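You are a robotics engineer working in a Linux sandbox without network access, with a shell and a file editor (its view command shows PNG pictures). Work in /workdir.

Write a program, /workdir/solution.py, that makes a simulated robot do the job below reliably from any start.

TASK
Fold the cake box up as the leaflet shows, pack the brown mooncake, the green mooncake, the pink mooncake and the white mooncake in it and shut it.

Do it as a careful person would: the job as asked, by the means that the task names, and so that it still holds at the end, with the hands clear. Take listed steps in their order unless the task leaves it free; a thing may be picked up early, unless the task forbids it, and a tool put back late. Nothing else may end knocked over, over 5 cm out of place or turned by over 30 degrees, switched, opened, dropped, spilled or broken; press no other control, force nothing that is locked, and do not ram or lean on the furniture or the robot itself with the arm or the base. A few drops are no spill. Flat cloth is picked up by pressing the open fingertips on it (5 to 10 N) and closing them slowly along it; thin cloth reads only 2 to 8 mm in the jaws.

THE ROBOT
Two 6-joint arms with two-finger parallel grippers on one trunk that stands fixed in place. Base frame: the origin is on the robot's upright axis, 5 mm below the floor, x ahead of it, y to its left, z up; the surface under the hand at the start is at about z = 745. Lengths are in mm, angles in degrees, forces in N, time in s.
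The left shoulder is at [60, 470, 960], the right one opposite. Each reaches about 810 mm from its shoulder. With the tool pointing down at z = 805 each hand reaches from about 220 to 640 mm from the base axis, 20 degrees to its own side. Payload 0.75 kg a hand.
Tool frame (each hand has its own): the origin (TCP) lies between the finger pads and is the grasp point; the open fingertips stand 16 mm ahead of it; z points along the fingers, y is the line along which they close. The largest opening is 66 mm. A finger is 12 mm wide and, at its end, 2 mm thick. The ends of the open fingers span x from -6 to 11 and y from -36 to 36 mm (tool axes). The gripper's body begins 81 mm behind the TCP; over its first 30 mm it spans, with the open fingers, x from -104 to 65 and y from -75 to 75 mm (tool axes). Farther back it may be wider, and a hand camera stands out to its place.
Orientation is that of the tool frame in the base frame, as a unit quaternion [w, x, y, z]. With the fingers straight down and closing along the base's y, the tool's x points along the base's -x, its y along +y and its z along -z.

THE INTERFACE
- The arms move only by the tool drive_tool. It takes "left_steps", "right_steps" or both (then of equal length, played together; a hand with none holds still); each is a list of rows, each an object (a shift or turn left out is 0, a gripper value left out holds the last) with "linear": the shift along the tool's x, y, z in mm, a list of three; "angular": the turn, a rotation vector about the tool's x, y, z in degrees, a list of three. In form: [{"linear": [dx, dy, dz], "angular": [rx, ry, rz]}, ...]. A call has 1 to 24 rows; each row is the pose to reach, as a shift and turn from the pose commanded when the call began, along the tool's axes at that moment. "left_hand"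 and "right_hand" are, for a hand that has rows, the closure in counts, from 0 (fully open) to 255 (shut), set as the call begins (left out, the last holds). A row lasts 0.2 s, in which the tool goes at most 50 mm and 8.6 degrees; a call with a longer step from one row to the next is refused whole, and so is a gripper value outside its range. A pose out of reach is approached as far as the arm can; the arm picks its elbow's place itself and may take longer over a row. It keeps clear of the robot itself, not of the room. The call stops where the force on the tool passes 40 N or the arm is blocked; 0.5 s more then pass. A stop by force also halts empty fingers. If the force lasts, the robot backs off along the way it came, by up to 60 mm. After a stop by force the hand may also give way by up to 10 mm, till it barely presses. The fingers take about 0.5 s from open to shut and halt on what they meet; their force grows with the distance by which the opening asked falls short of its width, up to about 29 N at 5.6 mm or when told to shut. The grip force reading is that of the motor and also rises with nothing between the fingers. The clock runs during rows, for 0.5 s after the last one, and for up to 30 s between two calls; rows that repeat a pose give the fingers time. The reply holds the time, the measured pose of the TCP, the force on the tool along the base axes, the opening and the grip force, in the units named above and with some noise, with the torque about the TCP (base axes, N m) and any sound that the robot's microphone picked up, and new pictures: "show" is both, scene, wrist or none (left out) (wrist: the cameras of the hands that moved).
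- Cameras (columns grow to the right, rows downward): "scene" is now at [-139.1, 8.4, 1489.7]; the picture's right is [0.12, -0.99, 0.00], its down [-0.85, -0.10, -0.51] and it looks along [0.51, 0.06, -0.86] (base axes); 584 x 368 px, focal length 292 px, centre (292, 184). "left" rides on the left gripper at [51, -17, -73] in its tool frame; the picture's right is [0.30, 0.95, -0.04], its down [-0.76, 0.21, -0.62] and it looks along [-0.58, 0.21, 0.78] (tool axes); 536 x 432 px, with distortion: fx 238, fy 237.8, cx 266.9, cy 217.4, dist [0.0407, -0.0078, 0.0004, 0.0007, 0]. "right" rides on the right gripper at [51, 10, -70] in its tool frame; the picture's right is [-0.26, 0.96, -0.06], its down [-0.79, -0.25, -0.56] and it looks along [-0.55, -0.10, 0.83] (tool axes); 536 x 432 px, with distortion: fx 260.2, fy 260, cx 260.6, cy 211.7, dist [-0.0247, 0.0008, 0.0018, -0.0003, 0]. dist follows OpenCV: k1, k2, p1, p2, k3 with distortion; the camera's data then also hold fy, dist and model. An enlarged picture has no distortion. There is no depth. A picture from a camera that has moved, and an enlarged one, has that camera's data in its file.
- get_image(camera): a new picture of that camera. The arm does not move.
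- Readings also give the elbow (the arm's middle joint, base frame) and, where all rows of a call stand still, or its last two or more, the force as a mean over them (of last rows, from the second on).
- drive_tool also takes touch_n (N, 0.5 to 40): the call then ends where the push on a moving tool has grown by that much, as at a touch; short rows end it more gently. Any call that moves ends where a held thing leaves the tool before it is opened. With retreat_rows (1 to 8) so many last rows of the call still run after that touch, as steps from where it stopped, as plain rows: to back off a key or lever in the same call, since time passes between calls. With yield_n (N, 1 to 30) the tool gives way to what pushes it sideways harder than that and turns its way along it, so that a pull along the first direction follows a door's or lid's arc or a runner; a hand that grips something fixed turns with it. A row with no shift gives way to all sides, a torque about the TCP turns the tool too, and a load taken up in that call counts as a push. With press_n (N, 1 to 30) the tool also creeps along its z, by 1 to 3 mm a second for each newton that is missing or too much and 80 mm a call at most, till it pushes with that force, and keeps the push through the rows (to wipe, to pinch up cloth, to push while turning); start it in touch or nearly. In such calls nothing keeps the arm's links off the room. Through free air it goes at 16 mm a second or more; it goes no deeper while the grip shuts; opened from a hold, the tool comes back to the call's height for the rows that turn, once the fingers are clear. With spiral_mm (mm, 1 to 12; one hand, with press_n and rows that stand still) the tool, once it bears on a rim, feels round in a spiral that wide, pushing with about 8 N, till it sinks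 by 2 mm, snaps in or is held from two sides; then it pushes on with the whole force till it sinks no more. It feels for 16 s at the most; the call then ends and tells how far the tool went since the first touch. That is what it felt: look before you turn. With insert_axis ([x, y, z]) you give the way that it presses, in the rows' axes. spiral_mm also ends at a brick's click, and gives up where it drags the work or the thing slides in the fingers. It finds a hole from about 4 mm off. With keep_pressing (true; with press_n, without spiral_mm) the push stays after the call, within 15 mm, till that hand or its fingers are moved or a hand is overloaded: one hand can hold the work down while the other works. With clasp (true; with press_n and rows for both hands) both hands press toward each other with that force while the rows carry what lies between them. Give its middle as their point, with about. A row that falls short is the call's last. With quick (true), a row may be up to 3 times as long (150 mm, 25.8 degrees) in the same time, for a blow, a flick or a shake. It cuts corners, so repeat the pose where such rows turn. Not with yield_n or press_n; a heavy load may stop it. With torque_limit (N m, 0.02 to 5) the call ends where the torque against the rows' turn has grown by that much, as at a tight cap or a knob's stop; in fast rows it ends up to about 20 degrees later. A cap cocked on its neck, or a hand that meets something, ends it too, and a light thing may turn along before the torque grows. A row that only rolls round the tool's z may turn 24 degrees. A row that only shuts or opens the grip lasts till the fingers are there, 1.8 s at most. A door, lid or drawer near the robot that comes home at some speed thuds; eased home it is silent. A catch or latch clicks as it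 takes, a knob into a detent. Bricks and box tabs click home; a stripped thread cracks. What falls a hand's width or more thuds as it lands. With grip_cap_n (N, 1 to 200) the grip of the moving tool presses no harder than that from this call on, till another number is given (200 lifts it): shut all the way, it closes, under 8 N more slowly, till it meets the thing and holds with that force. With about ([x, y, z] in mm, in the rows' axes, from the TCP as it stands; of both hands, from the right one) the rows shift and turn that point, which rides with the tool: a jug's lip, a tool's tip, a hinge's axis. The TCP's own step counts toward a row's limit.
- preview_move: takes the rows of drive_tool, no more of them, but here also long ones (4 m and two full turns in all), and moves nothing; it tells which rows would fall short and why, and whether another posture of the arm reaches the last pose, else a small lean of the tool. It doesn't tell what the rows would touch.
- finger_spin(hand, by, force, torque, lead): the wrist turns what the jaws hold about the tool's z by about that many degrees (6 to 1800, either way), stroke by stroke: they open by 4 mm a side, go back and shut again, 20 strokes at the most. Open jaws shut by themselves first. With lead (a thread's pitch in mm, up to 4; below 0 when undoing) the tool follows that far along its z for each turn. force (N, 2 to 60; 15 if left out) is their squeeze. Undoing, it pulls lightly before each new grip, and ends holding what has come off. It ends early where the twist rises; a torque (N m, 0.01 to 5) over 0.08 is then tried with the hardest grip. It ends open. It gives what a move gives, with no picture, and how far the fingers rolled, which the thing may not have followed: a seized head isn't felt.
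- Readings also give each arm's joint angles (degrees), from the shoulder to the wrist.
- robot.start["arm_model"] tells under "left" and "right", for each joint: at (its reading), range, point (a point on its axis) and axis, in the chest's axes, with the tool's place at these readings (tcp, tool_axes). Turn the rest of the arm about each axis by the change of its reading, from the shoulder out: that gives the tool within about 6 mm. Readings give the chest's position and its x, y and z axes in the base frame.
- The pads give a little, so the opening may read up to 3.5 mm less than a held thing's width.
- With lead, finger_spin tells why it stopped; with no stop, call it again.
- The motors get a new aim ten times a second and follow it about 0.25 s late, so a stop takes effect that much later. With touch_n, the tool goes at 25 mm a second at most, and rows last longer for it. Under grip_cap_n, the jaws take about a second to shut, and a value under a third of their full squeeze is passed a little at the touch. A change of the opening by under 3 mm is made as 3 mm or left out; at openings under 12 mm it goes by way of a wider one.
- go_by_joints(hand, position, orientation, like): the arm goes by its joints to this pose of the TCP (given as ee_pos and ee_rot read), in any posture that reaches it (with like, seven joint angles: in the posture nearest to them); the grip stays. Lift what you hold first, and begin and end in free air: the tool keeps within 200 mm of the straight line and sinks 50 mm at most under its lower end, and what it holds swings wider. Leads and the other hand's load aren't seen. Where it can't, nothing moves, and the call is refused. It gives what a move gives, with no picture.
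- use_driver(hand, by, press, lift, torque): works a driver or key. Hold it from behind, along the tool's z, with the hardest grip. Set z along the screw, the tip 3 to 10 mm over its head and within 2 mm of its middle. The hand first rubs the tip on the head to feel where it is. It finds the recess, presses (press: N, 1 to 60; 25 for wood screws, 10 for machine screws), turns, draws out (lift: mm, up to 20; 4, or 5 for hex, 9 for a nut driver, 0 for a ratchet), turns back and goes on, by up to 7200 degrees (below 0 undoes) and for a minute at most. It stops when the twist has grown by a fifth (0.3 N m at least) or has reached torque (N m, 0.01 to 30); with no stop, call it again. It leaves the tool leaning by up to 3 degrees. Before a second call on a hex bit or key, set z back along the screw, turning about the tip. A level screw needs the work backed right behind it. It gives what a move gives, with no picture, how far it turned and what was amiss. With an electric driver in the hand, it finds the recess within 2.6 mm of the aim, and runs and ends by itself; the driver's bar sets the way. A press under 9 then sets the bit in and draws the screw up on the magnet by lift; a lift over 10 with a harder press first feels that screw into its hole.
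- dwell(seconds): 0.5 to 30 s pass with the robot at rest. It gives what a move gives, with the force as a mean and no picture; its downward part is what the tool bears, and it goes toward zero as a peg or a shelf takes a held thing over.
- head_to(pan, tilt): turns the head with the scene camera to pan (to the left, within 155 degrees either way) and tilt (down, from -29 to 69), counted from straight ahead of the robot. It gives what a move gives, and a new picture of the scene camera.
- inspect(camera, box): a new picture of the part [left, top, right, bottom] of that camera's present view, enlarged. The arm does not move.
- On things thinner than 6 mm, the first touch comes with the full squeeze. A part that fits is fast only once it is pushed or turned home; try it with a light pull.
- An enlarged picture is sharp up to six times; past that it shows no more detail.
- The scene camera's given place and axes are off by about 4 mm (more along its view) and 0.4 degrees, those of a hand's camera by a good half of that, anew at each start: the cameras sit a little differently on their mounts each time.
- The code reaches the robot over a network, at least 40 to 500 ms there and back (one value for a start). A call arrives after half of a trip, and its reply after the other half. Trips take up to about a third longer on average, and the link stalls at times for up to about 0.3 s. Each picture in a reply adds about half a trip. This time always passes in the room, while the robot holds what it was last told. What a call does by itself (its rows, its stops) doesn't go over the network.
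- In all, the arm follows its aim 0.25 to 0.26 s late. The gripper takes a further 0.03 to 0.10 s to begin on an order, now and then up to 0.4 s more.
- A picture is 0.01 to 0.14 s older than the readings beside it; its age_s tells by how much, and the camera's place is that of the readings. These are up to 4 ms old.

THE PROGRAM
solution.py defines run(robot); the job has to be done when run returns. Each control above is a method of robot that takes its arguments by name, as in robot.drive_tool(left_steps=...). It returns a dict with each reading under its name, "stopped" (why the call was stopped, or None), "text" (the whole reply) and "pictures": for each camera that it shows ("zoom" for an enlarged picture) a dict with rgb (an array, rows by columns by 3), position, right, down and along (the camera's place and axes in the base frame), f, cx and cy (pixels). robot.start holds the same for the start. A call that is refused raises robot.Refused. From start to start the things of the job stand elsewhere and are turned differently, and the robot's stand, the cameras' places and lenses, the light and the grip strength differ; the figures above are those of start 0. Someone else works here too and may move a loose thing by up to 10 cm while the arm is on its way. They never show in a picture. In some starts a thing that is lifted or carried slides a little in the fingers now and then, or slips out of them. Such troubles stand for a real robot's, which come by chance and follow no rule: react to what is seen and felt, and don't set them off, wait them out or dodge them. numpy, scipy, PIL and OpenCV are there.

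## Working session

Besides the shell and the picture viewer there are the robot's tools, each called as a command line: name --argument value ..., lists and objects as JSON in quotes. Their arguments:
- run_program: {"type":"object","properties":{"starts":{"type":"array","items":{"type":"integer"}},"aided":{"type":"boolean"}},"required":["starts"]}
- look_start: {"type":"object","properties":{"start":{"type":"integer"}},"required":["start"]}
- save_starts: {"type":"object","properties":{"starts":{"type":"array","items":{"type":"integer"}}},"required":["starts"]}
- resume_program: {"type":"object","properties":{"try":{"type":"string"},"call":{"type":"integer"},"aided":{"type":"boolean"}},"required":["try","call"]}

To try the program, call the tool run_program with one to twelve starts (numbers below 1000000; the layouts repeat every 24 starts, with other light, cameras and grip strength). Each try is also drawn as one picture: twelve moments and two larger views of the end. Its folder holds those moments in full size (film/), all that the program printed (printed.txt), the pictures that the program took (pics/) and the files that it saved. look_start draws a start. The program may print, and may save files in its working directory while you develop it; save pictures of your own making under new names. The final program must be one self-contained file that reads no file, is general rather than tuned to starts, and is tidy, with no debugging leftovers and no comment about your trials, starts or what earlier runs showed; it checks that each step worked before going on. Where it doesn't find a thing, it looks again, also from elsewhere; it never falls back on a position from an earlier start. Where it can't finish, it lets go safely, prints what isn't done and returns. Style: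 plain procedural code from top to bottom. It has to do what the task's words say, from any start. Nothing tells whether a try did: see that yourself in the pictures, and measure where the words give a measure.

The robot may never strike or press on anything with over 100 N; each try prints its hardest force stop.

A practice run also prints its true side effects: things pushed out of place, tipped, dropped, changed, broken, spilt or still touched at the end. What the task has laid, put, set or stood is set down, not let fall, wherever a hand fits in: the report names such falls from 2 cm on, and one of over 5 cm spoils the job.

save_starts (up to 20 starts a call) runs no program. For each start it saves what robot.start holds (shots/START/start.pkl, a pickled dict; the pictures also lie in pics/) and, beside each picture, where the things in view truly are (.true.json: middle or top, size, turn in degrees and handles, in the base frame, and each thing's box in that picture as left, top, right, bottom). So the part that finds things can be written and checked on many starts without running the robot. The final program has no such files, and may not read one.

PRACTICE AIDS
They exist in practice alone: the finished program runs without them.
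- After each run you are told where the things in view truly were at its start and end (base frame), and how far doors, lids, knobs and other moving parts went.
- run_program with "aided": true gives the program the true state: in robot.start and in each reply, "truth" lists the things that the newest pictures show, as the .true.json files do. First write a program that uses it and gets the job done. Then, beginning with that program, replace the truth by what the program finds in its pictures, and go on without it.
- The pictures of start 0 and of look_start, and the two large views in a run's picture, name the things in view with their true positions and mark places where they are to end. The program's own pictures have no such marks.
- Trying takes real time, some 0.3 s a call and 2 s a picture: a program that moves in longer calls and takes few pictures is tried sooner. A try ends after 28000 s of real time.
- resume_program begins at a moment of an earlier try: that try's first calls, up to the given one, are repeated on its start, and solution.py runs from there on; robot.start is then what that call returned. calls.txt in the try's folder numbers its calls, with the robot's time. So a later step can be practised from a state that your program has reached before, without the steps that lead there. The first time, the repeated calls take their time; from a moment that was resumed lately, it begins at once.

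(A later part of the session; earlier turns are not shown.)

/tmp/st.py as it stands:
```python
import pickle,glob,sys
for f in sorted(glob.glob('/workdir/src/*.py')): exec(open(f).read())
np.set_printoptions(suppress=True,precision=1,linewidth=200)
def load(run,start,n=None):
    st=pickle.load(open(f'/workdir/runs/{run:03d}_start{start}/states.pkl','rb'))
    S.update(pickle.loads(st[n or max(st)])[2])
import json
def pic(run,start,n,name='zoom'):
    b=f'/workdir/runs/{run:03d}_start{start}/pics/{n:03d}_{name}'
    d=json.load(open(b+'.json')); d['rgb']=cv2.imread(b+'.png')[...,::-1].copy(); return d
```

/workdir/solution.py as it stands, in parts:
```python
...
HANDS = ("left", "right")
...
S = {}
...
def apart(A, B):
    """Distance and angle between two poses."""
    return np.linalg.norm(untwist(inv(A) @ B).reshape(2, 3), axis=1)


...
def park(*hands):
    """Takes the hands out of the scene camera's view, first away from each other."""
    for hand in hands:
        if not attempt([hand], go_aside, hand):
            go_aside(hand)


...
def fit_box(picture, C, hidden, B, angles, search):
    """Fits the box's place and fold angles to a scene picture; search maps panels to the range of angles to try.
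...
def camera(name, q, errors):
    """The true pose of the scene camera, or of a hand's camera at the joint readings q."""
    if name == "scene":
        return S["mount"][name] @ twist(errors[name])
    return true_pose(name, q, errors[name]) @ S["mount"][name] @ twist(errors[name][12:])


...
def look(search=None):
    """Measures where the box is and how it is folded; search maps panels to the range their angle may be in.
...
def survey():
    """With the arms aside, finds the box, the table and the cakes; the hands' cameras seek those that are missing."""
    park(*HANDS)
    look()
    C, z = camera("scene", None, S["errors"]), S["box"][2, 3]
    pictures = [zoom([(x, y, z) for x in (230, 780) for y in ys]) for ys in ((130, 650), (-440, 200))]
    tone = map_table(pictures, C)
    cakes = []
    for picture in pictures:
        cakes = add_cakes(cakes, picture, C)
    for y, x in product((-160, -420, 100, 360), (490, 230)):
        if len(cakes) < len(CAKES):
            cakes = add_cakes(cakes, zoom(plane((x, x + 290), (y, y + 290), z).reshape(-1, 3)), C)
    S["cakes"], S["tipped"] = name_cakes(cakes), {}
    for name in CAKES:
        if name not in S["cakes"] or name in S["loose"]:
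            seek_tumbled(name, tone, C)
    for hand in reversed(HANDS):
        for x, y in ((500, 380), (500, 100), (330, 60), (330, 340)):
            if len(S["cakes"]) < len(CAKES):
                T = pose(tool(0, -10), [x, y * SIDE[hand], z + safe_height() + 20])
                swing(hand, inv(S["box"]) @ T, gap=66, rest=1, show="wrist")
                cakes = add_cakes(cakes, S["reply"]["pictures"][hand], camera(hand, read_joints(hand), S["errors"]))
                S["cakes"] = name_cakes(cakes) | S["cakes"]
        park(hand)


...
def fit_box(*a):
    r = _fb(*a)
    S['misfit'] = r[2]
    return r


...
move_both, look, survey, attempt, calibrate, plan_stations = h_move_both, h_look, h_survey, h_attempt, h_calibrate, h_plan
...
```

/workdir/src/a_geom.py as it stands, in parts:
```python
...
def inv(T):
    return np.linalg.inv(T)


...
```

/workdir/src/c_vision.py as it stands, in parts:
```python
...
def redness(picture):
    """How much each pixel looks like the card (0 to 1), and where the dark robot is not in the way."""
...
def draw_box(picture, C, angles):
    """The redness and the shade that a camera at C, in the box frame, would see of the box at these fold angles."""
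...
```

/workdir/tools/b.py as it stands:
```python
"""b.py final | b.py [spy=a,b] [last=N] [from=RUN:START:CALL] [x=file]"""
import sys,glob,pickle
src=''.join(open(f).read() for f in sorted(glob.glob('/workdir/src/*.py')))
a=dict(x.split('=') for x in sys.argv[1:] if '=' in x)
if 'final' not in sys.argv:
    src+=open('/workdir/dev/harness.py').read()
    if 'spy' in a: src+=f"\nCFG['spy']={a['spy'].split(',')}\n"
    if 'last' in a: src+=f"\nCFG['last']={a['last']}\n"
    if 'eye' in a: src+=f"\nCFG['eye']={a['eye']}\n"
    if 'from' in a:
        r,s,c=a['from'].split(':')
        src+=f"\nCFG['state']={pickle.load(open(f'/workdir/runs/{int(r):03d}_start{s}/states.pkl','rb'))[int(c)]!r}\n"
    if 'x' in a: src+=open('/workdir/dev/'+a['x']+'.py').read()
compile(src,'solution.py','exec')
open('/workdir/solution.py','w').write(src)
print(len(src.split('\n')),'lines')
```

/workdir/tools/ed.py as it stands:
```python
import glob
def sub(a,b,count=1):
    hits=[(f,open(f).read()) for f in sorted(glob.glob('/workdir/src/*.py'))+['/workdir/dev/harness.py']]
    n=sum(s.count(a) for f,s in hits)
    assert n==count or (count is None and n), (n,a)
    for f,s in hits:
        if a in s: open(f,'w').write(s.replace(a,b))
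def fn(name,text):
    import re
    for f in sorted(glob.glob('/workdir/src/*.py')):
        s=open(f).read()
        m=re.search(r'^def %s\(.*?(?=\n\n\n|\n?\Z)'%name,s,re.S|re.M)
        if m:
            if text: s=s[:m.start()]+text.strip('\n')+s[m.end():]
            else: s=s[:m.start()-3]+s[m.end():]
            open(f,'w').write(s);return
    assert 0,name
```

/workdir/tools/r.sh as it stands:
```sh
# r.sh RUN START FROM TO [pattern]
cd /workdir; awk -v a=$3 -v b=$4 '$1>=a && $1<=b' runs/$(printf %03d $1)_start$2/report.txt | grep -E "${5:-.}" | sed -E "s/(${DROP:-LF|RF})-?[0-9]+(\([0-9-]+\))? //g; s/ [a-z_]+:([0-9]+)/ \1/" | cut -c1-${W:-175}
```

View /workdir/runs/086_start2411/film.png

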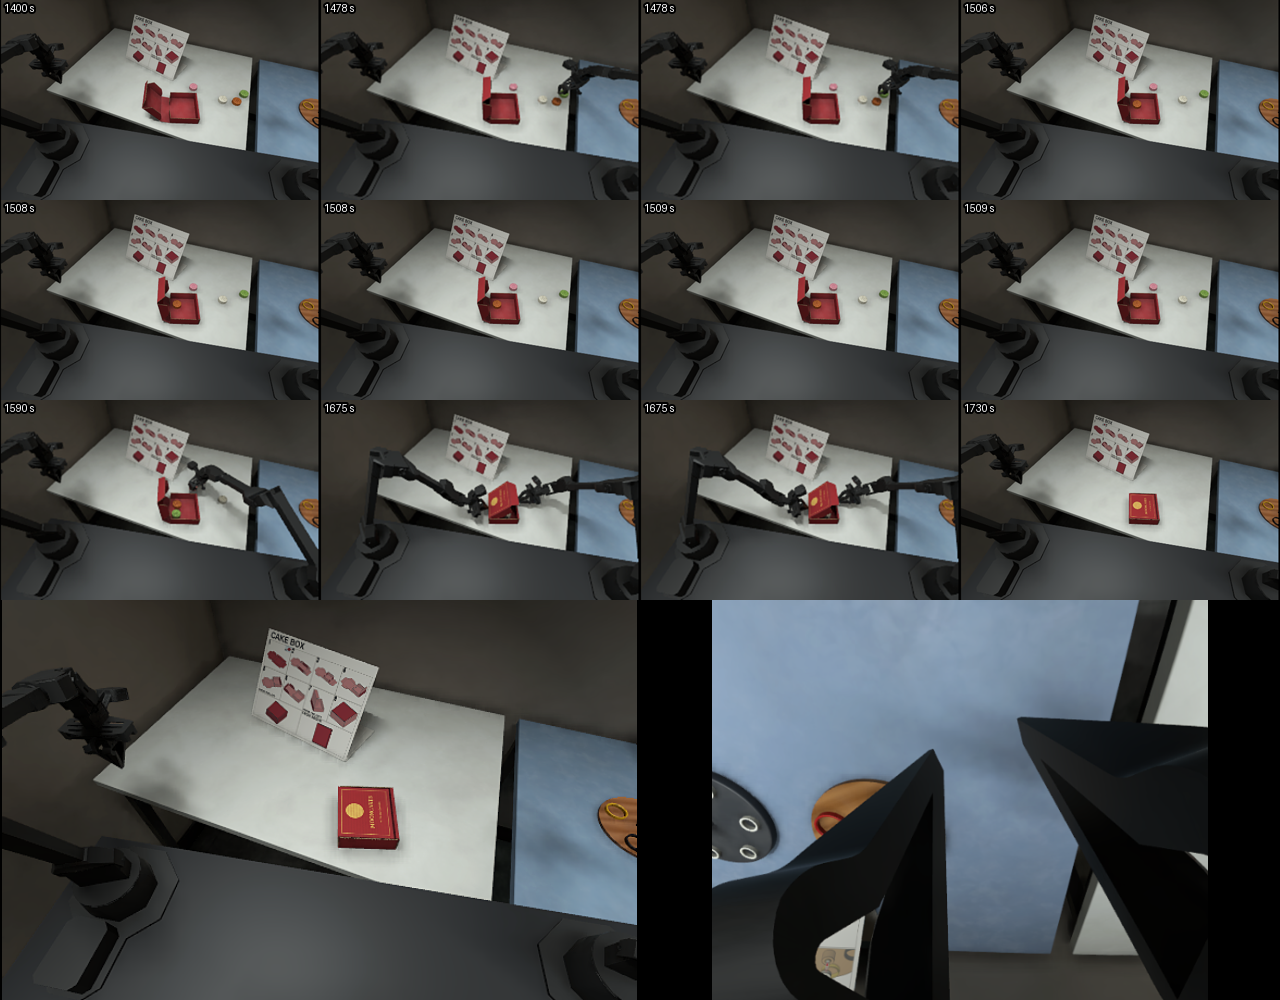

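```bash
cd /workdir && DROP='LF|RF|LS|RS|LB|RB|FW|WT|IW' W=190 sh tools/r.sh 86 2411 750 900 ' L | S |!!'; ls runs/086_start2411/pics | tail -8; grep -h " L 17[0-9][0-9]\| L shut_lid" runs/0[67]*/report.txt | tail -30 | sed -E 's/(LF|RF|LS|RS|LB|RB|FW|WT|IW)-?[0-9]+(\([0-9-]+\))? //g' | cut -c1-150
```

```text
751 L 1674 t1466 at 400,-28,8 m0.02 BW46 LID43 LW88 RW88 FL58 | box 1,4,-2 y-0 t0
753 L 946 t1471 at 401,-28,8 m0.02 BW46 LID43 LW88 RW88 FL58 | box 1,4,-2 y-0 t0
755 S brown 513,-332(0,-7) green 581,-382(1,-8) pink 584,-76(1,-6) white 512,-252(0,-7)
775 L 946 t1506 at 400,-22,8 m0.03 BW48 LID32 LW82 RW97 FL61 | box 1,-1,-2 y-0 t0
778 S brown 430,11(2,-5) green 581,-382(1,-8) pink 584,-76(1,-6) white 512,-252(0,-7)
792 L 946 t1575 at 399,-22,8 m0.03 BW48 LID32 LW82 RW97 FL61 | box 2,-1,-2 y-0 t0
795 S brown 429,11(1,-5) pink 584,-76(1,-6) green 362,8(0,-5) white 512,-252(0,-7)
808 L 946 t1606 at 399,-23,8 m0.04 BW48 LID32 LW82 RW97 FL61 | box 2,-1,-2 y-0 t0
811 S brown 429,11(1,-5) green 362,8(0,-5) white 512,-252(0,-7) pink 437,-43(1,-6)
824 L 946 t1637 at 399,-22,8 m0.04 BW48 LID32 LW82 RW97 FL61 | box 2,-1,-2 y-0 t0
826 S brown 429,11(1,-5) green 362,8(0,-5) pink 437,-43(1,-6) white 372,-53(1,-6)
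867 L 1684 t1682 at 399,-22,7 m0.05 BW90 LID65 LW82(89) RW97(88) FL57(60) | box 0,3,-2 y2 t0
890 L 1722 t1730 at 399,-23,7 m0.12 BW89 LID94 LW82 RW97 FL75 | box 1,3,-2 y1 t0
945_zoom.json
945_zoom.png
947_zoom.json
947_zoom.png
950_zoom.json
950_zoom.png
973_zoom.json
973_zoom.png
856 L shut_lid:1592 t1694 at 386,-25,-4 m0.03 BW91 LID91 LW92 RW93 FL67 | box 0,-2,-2 y-1 t0
778 L shut_lid:1592 t1470 at 382,-29,-4 m0.02 BW89 LID94 LW92 RW89 FL64 | box -2,0,-2 y0 t0
767 L shut_lid:1592 t1496 at 384,-34,-5 m0.03 BW89 LID93 LW87 RW88 FL67 | box -6,-2,-1 y-1 t0
788 L shut_lid:1647 t1528 at 379,-18,1 m0.03 BW88 LID79 LW87 RW88 FL100 | box -5,-1,-1 y-1 t0
820 L shut_lid:1647 t1607 at 378,-24,-1 m0.02 BW89 LID95 LW87 RW88 FL65 | box -5,-1,-1 y-1 t0
799 L shut_lid:1648 t1525 at 380,-24,-3 m0.01 BW89 LID92 LW92 RW86 FL68 | box -4,-4,-1 y-1 t0
744 L shut_lid:1648 t1504 at 380,-29,-3 m0.01 BW91 LID95 LW88 RW89 FL81 | box -2,0,-1 y0 t0
762 L shut_lid:1648 t1590 at 378,-24,-2 m0.03 BW90 LID92 LW86 RW88 FL92 | box -3,-3,-1 y-0 t0
754 L shut_lid:1648 t1588 at 440,-30,-4 m0.01 BW88 LID94 LW88 RW88 FL64 | box 0,-2,-0 y-0 t0
771 L shut_lid:1648 t1486 at 380,-31,-4 m0.01 BW88 LID92 LW88 RW89 FL66 | box 1,6,-2 y1 t0
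780 L shut_lid:1648 t1544 at 379,-31,-2 m0.03 BW90 LID95 LW87 RW87 FL58 | box -3,-2,-1 y-0 t0
827 L shut_lid:1648 t1613 at 379,-34,-2 m0.01 BW89 LID93 LW87 RW93 FL63 | box 1,-0,-1 y-0 t0
738 L shut_lid:1680 t1421 at 380,-27,-3 m0.02 BW88 LID96 LW88 RW88 FL81 | box 0,2,-1 y-0 t0
744 L shut_lid:1680 t1537 at 382,-34,-3 m0.02 BW89 LID96 LW87 RW87 FL67 | box -6,2,-1 y0 t0
770 L shut_lid:1680 t1732 at 375,-29,-4 m0.02 BW89 LID95 LW87 RW87 FL71 | box 0,1,-1 y-0 t0
822 L shut_lid:1680 t1755 at 383,-30,-3 m0.02 BW88 LID95 LW87 RW93 FL92 | box -1,1,-2 y0 t0
705 L shut_lid:1680 t1569 at 418,-33,-3 m0.02 BW89 LID96 LW88 RW88 FL63 | box 1,4,0 y-0 t0
762 L shut_lid:1680 t1544 at 401,-29,-3 m0.01 BW88 LID93 LW88 RW88 FL65 | box 1,4,-2 y-0 t0
804 L shut_lid:1680 t1546 at 388,-33,-7 m0.01 BW88 LID95 LW88 RW91 FL72 | box -5,0,-2 y0 t0
734 L shut_lid:1680 t1494 at 414,-28,-7 m0.02 BW88 LID96 LW87 RW87 FL68 | box -0,-0,-2 y1 t0
839 L shut_lid:1692 t1545 at 382,-19,-5 m0.01 BW88 LID96 LW87 RW92 FL90 | box -2,1,-1 y0 t0
788 L shut_lid:1692 t1466 at 381,-32,-4 m0.02 BW88 LID96 LW92 RW87 FL60 | box -3,-1,-0 y0 t0
778 L shut_lid:1692 t1566 at 374,-29,-4 m0.01 BW89 LID94 LW89 RW88 FL68 | box 0,1,-2 y-0 t0
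795 L shut_lid:1692 t1762 at 376,-23,-6 m0.01 BW89 LID94 LW87 RW89 FL65 | box -0,-2,-0 y-0 t0
841 L shut_lid:1692 t1812 at 389,-24,-1 m0.01 BW87 LID97 LW89 RW90 FL64 | box 1,3,-1 y-0 t0
832 L shut_lid:1692 t1660 at 389,-28,-2 m0.02 BW89 LID95 LW87 RW87 FL68 | box -5,1,-1 y0 t0
796 L shut_lid:1692 t1467 at 386,-25,-4 m0.01 BW90 LID94 LW87 RW86 FL68 | box 1,1,-1 y-0 t0
832 L shut_lid:1692 t1831 at 383,-29,-4 m0.02 BW88 LID96 LW89 RW91 FL60 | box 1,0,-2 y-0 t0
878 L shut_lid:1692 t1737 at 378,-26,-3 m0.01 BW90 LID94 LW88 RW88 FL65 | box -6,-3,-1 y0 t0
840 L shut_lid:1704 t1705 at 378,-30,-4 m0.01 BW89 LID95 LW87 RW92 FL65 | box -1,-1,-1 y-1 t0
```

```bash
cd /workdir && DROP='LF|RF|LS|RS|LB|RB|FW|WT|IW' W=190 sh tools/r.sh 86 2411 755 776; cat dev/evl.py | head -40; cat > /tmp/v.py <<'EOF'
import pickle,sys,glob,numpy as np,cv2
src=''.join(open(f).read() for f in sorted(glob.glob('/workdir/src/*.py')))
exec(src)
L=pickle.load(open('/workdir/runs/086_start2411/looks.pkl','rb'))
out=[]
for l in L:
    if l['n'] in (753,775,890):
        p=l['pic'];h,w=p['rgb'].shape[:2]
        hid=np.unpackbits(l['hidden'])[:h*w].reshape(h,w)>0
        print(l['n'],{k:round(v) for k,v in l['angles'].items()}, {k:(round(l['truth'][k]['now']),l['truth'][k]['n']) for k in ('back wall','lid','lid flap')})
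        d=draw_box(p,inv(l['box'])@l['C'],l['angles'])[...,0]
        card=redness(p)[0]
        im=np.dstack([d,card,hid*.5])*255
        out.append(np.hstack([p['rgb'][...,::-1],im[...,::-1]]))
cv2.imwrite('/tmp/a.png',np.vstack(out).astype(np.uint8))
EOF
python3 /tmp/v.py
```

```text
755 S brown 513,-332(0,-7) green 581,-382(1,-8) pink 584,-76(1,-6) white 512,-252(0,-7)
757 . 1031 | r 68.4,-317.7,58.5 e 1.2,-0.2,-0.5 g66/0 F -1,-0,3
758 . 1065 | r 66.3,-314.8,9.3 e 0.8,0.5,0.3 g66/0 F 1,0,-2
759 . 1066 | r 65.7,-313.7,8.5 e 0.2,1.5,-0.5 g48/4 F 0,0,-1
760 . 1069 | r 65.6,-316.7,52.5 e 0.1,-1.5,-0.5 g48/4 F 0,0,-0
763 . 1072 | r 31.6,36.6,12.7 e -1.4,0.6,0.7 g48/4 F 0,-0,0
764 . 1076 | r 31.6,36.8,12.5 e -1.4,0.8,0.5 g57/0 F 0,0,0
765 . 1077 | r 32.8,24.5,51.8 e 1.3,1.5,1.7 g57/0 F -1,-0,3
775 L 946 t1506 at 400,-22,8 m0.03 BW48 LID32 LW82 RW97 FL61 | box 1,-1,-2 y-0 t0
"""evl.py [patch.py]: refits the saved looks that had a search, and lists the errors against the truth"""
exec(open('/tmp/st.py').read())
import collections, multiprocessing, os
cv2.setNumThreads(1)
for f in sys.argv[2:]: exec(open(f).read())
def one(d):
    out=[]
    try: Ls=pickle.load(open(d+'/looks.pkl','rb'))
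    except Exception: return out
    for L in Ls:
        if not L['search'] or not any(sys.argv[1] in k for k in list(L['search'])[:1]): continue
        p=L['pic'];h=np.unpackbits(L['hidden'])[:p['rgb'][...,0].size].reshape(p['rgb'].shape[:2])>0
        ex=L['before'][1]|{n:(a+b)/2 for n,(a,b) in L['search'].items()}
        B0=L['before'][0] if apart(L['before'][0],L['box'])[0]<30 else L['box']
        B,ang,m=fit_box(p,L['C'],h,B0,ex,L['search'])
        for k in L['search']:
            t=L['truth'].get(k)
            if t and t['n']>=L['n']-2: out.append((os.path.basename(d),L['n'],k,ang[k],t['now'],m,k==list(L['search'])[0]))
    return out
with multiprocessing.Pool(int(os.environ.get('J',3))) as P: R=sum(P.map(one,sorted(glob.glob('/workdir/runs/06[4-9]*')),1),[])
by=collections.defaultdict(list)
for r in R: by[r[2],r[6]].append(r[3]-r[4])
for k,v in sorted(by.items()): v=np.array(v); print(k,len(v),f'mean {v.mean():.1f} med {np.median(v):.1f} p90 {np.percentile(abs(v),90):.1f} max {abs(v).max():.1f}')
for r in sorted([r for r in R if r[6]],key=lambda r:-abs(r[3]-r[4]))[:8]: print(r[0],r[1],r[2],f'{r[3]:.0f} ({r[4]:.0f}) m{r[5]:.2f}')
for a,b in (('back wall','lid'),('wall top','inner wall')):
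    D=collections.defaultdict(dict)
    for r in R: D[r[:2]][r[2]]=r[3:5]
    print(a,*(f'{e:.0f}({t:.0f})' for t,e in sorted((v[a][1]+v[b][1],v[a][0]+v[b][0]) for v in D.values() if a in v and b in v)))
753 {'front wall': 90, 'wall top': 82, 'inner wall': 97, 'back wall': 46, 'lid': 43, 'lid flap': 58, 'left side': 89, 'left wing': 88, 'left front ear': 89, 'left back ear': 89, 'right side': 89, 'right wing': 88, 'right front ear': 89, 'right back ear': 89} {'back wall': (45, 747), 'lid': (43, 748), 'lid flap': (60, 748)}
775 {'front wall': 83, 'wall top': 72, 'inner wall': 121, 'back wall': 48, 'lid': 32, 'lid flap': 61, 'left side': 88, 'left wing': 82, 'left front ear': 78, 'left back ear': 35, 'right side': 90, 'right wing': 97, 'right front ear': 75, 'right back ear': 92} {'back wall': (38, 766), 'lid': (42, 766), 'lid flap': (60, 766)}
890 {'front wall': 83, 'wall top': 72, 'inner wall': 121, 'back wall': 89, 'lid': 94, 'lid flap': 75, 'left side': 88, 'left wing': 82, 'left front ear': 78, 'left back ear': 35, 'right side': 90, 'right wing': 97, 'right front ear': 75, 'right back ear': 92} {'back wall': (88, 886), 'lid': (94, 886), 'lid flap': (86, 886)}
```

View /tmp/a.png

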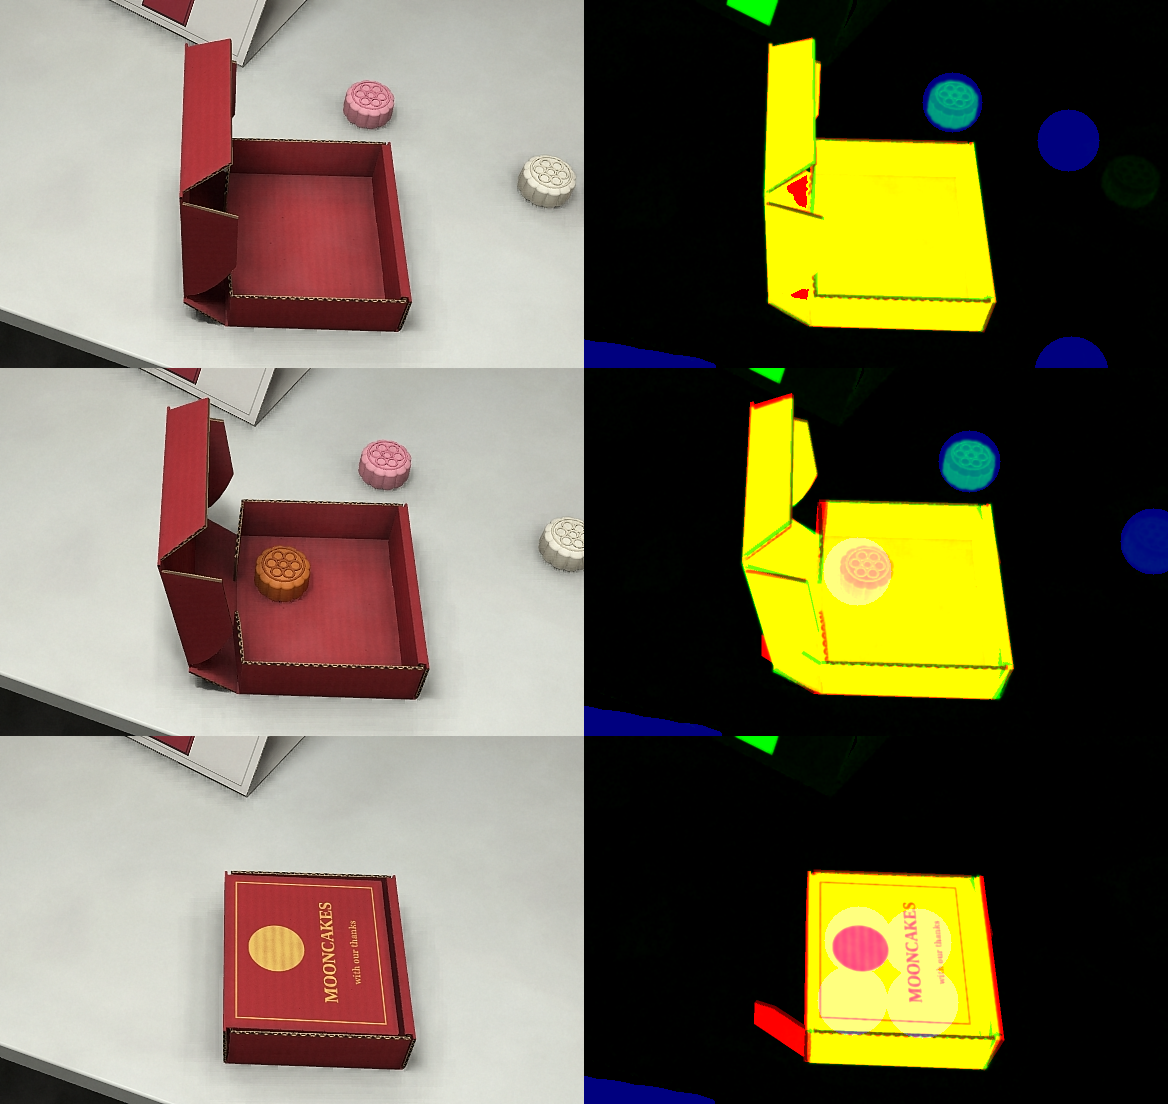

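```bash
cd /workdir && python3 - <<'EOF'
import sys;sys.path.insert(0,'tools')
from ed import *
sub('''    park(*HANDS)
    look()
    C, z = camera("scene", None, S["errors"]), S["box"][2, 3]
''','''    park(*HANDS)
    wall = S["angles"]["back wall"]
    look({"back wall": (wall - 16, wall + 16)} if wall else None)
    C, z = camera("scene", None, S["errors"]), S["box"][2, 3]
''')
EOF
cat > /tmp/v.py <<'EOF'
import pickle,sys,glob,numpy as np,cv2
src=''.join(open(f).read() for f in sorted(glob.glob('/workdir/src/*.py')))
exec(src)
for d in ['/workdir/runs/086_start2411']+sorted(glob.glob('/workdir/runs/07[0-4]*'))[:4]:
    try: L=pickle.load(open(d+'/looks.pkl','rb'))
    except Exception: continue
    good=None
    for l in L:
        if l['search'] and 'back wall' in l['search'] and good is None or (l['search'] and list(l['search'])==['back wall','lid']): good=l['angles']
        if not l['search'] and good and good['back wall']>20:
            p=l['pic'];h,w=p['rgb'].shape[:2]
            hid=np.unpackbits(l['hidden'])[:h*w].reshape(h,w)>0
            wall=good['back wall']
            B,good,m=fit_box(p,l['C'],hid,l['before'][0],good,{"back wall": (wall - 16, wall + 16)})
            print(d[-13:],l['n'],f"{wall:.0f}->{good['back wall']:.0f} lid {good['lid']:.0f} m{m:.2f} moved {apart(B,l['box'])[0]:.1f}", {k:round(l['truth'][k]['now']) for k in ('back wall','lid')})
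EOF
python3 /tmp/v.py; python3 tools/b.py final; awk 'length>120' solution.py | wc -l; python3 -m pyflakes solution.py 2>/dev/null | head
```

```text
086_start2411 753 46->47 lid 43 m0.05 moved 2.0 {'back wall': 45, 'lid': 43}
086_start2411 775 47->38 lid 43 m0.01 moved 5.7 {'back wall': 38, 'lid': 42}
086_start2411 792 38->38 lid 43 m0.02 moved 5.3 {'back wall': 38, 'lid': 42}
086_start2411 808 38->38 lid 43 m0.02 moved 5.3 {'back wall': 38, 'lid': 42}
086_start2411 824 38->38 lid 43 m0.02 moved 5.7 {'back wall': 38, 'lid': 42}
s/073_start25 645 39->39 lid 17 m0.00 moved 0.1 {'back wall': 39, 'lid': 16}
s/073_start25 660 39->38 lid 17 m0.00 moved 0.1 {'back wall': 39, 'lid': 16}
s/073_start25 675 38->39 lid 17 m0.01 moved 0.0 {'back wall': 39, 'lid': 16}
s/073_start25 690 39->38 lid 17 m0.00 moved 0.5 {'back wall': 39, 'lid': 16}
s/073_start25 705 38->38 lid 17 m0.00 moved 0.2 {'back wall': 39, 'lid': 16}
1775 lines
0
```

```bash
cd /workdir && cp solution.py dev/final_087.py
```

```text
(no output)
```

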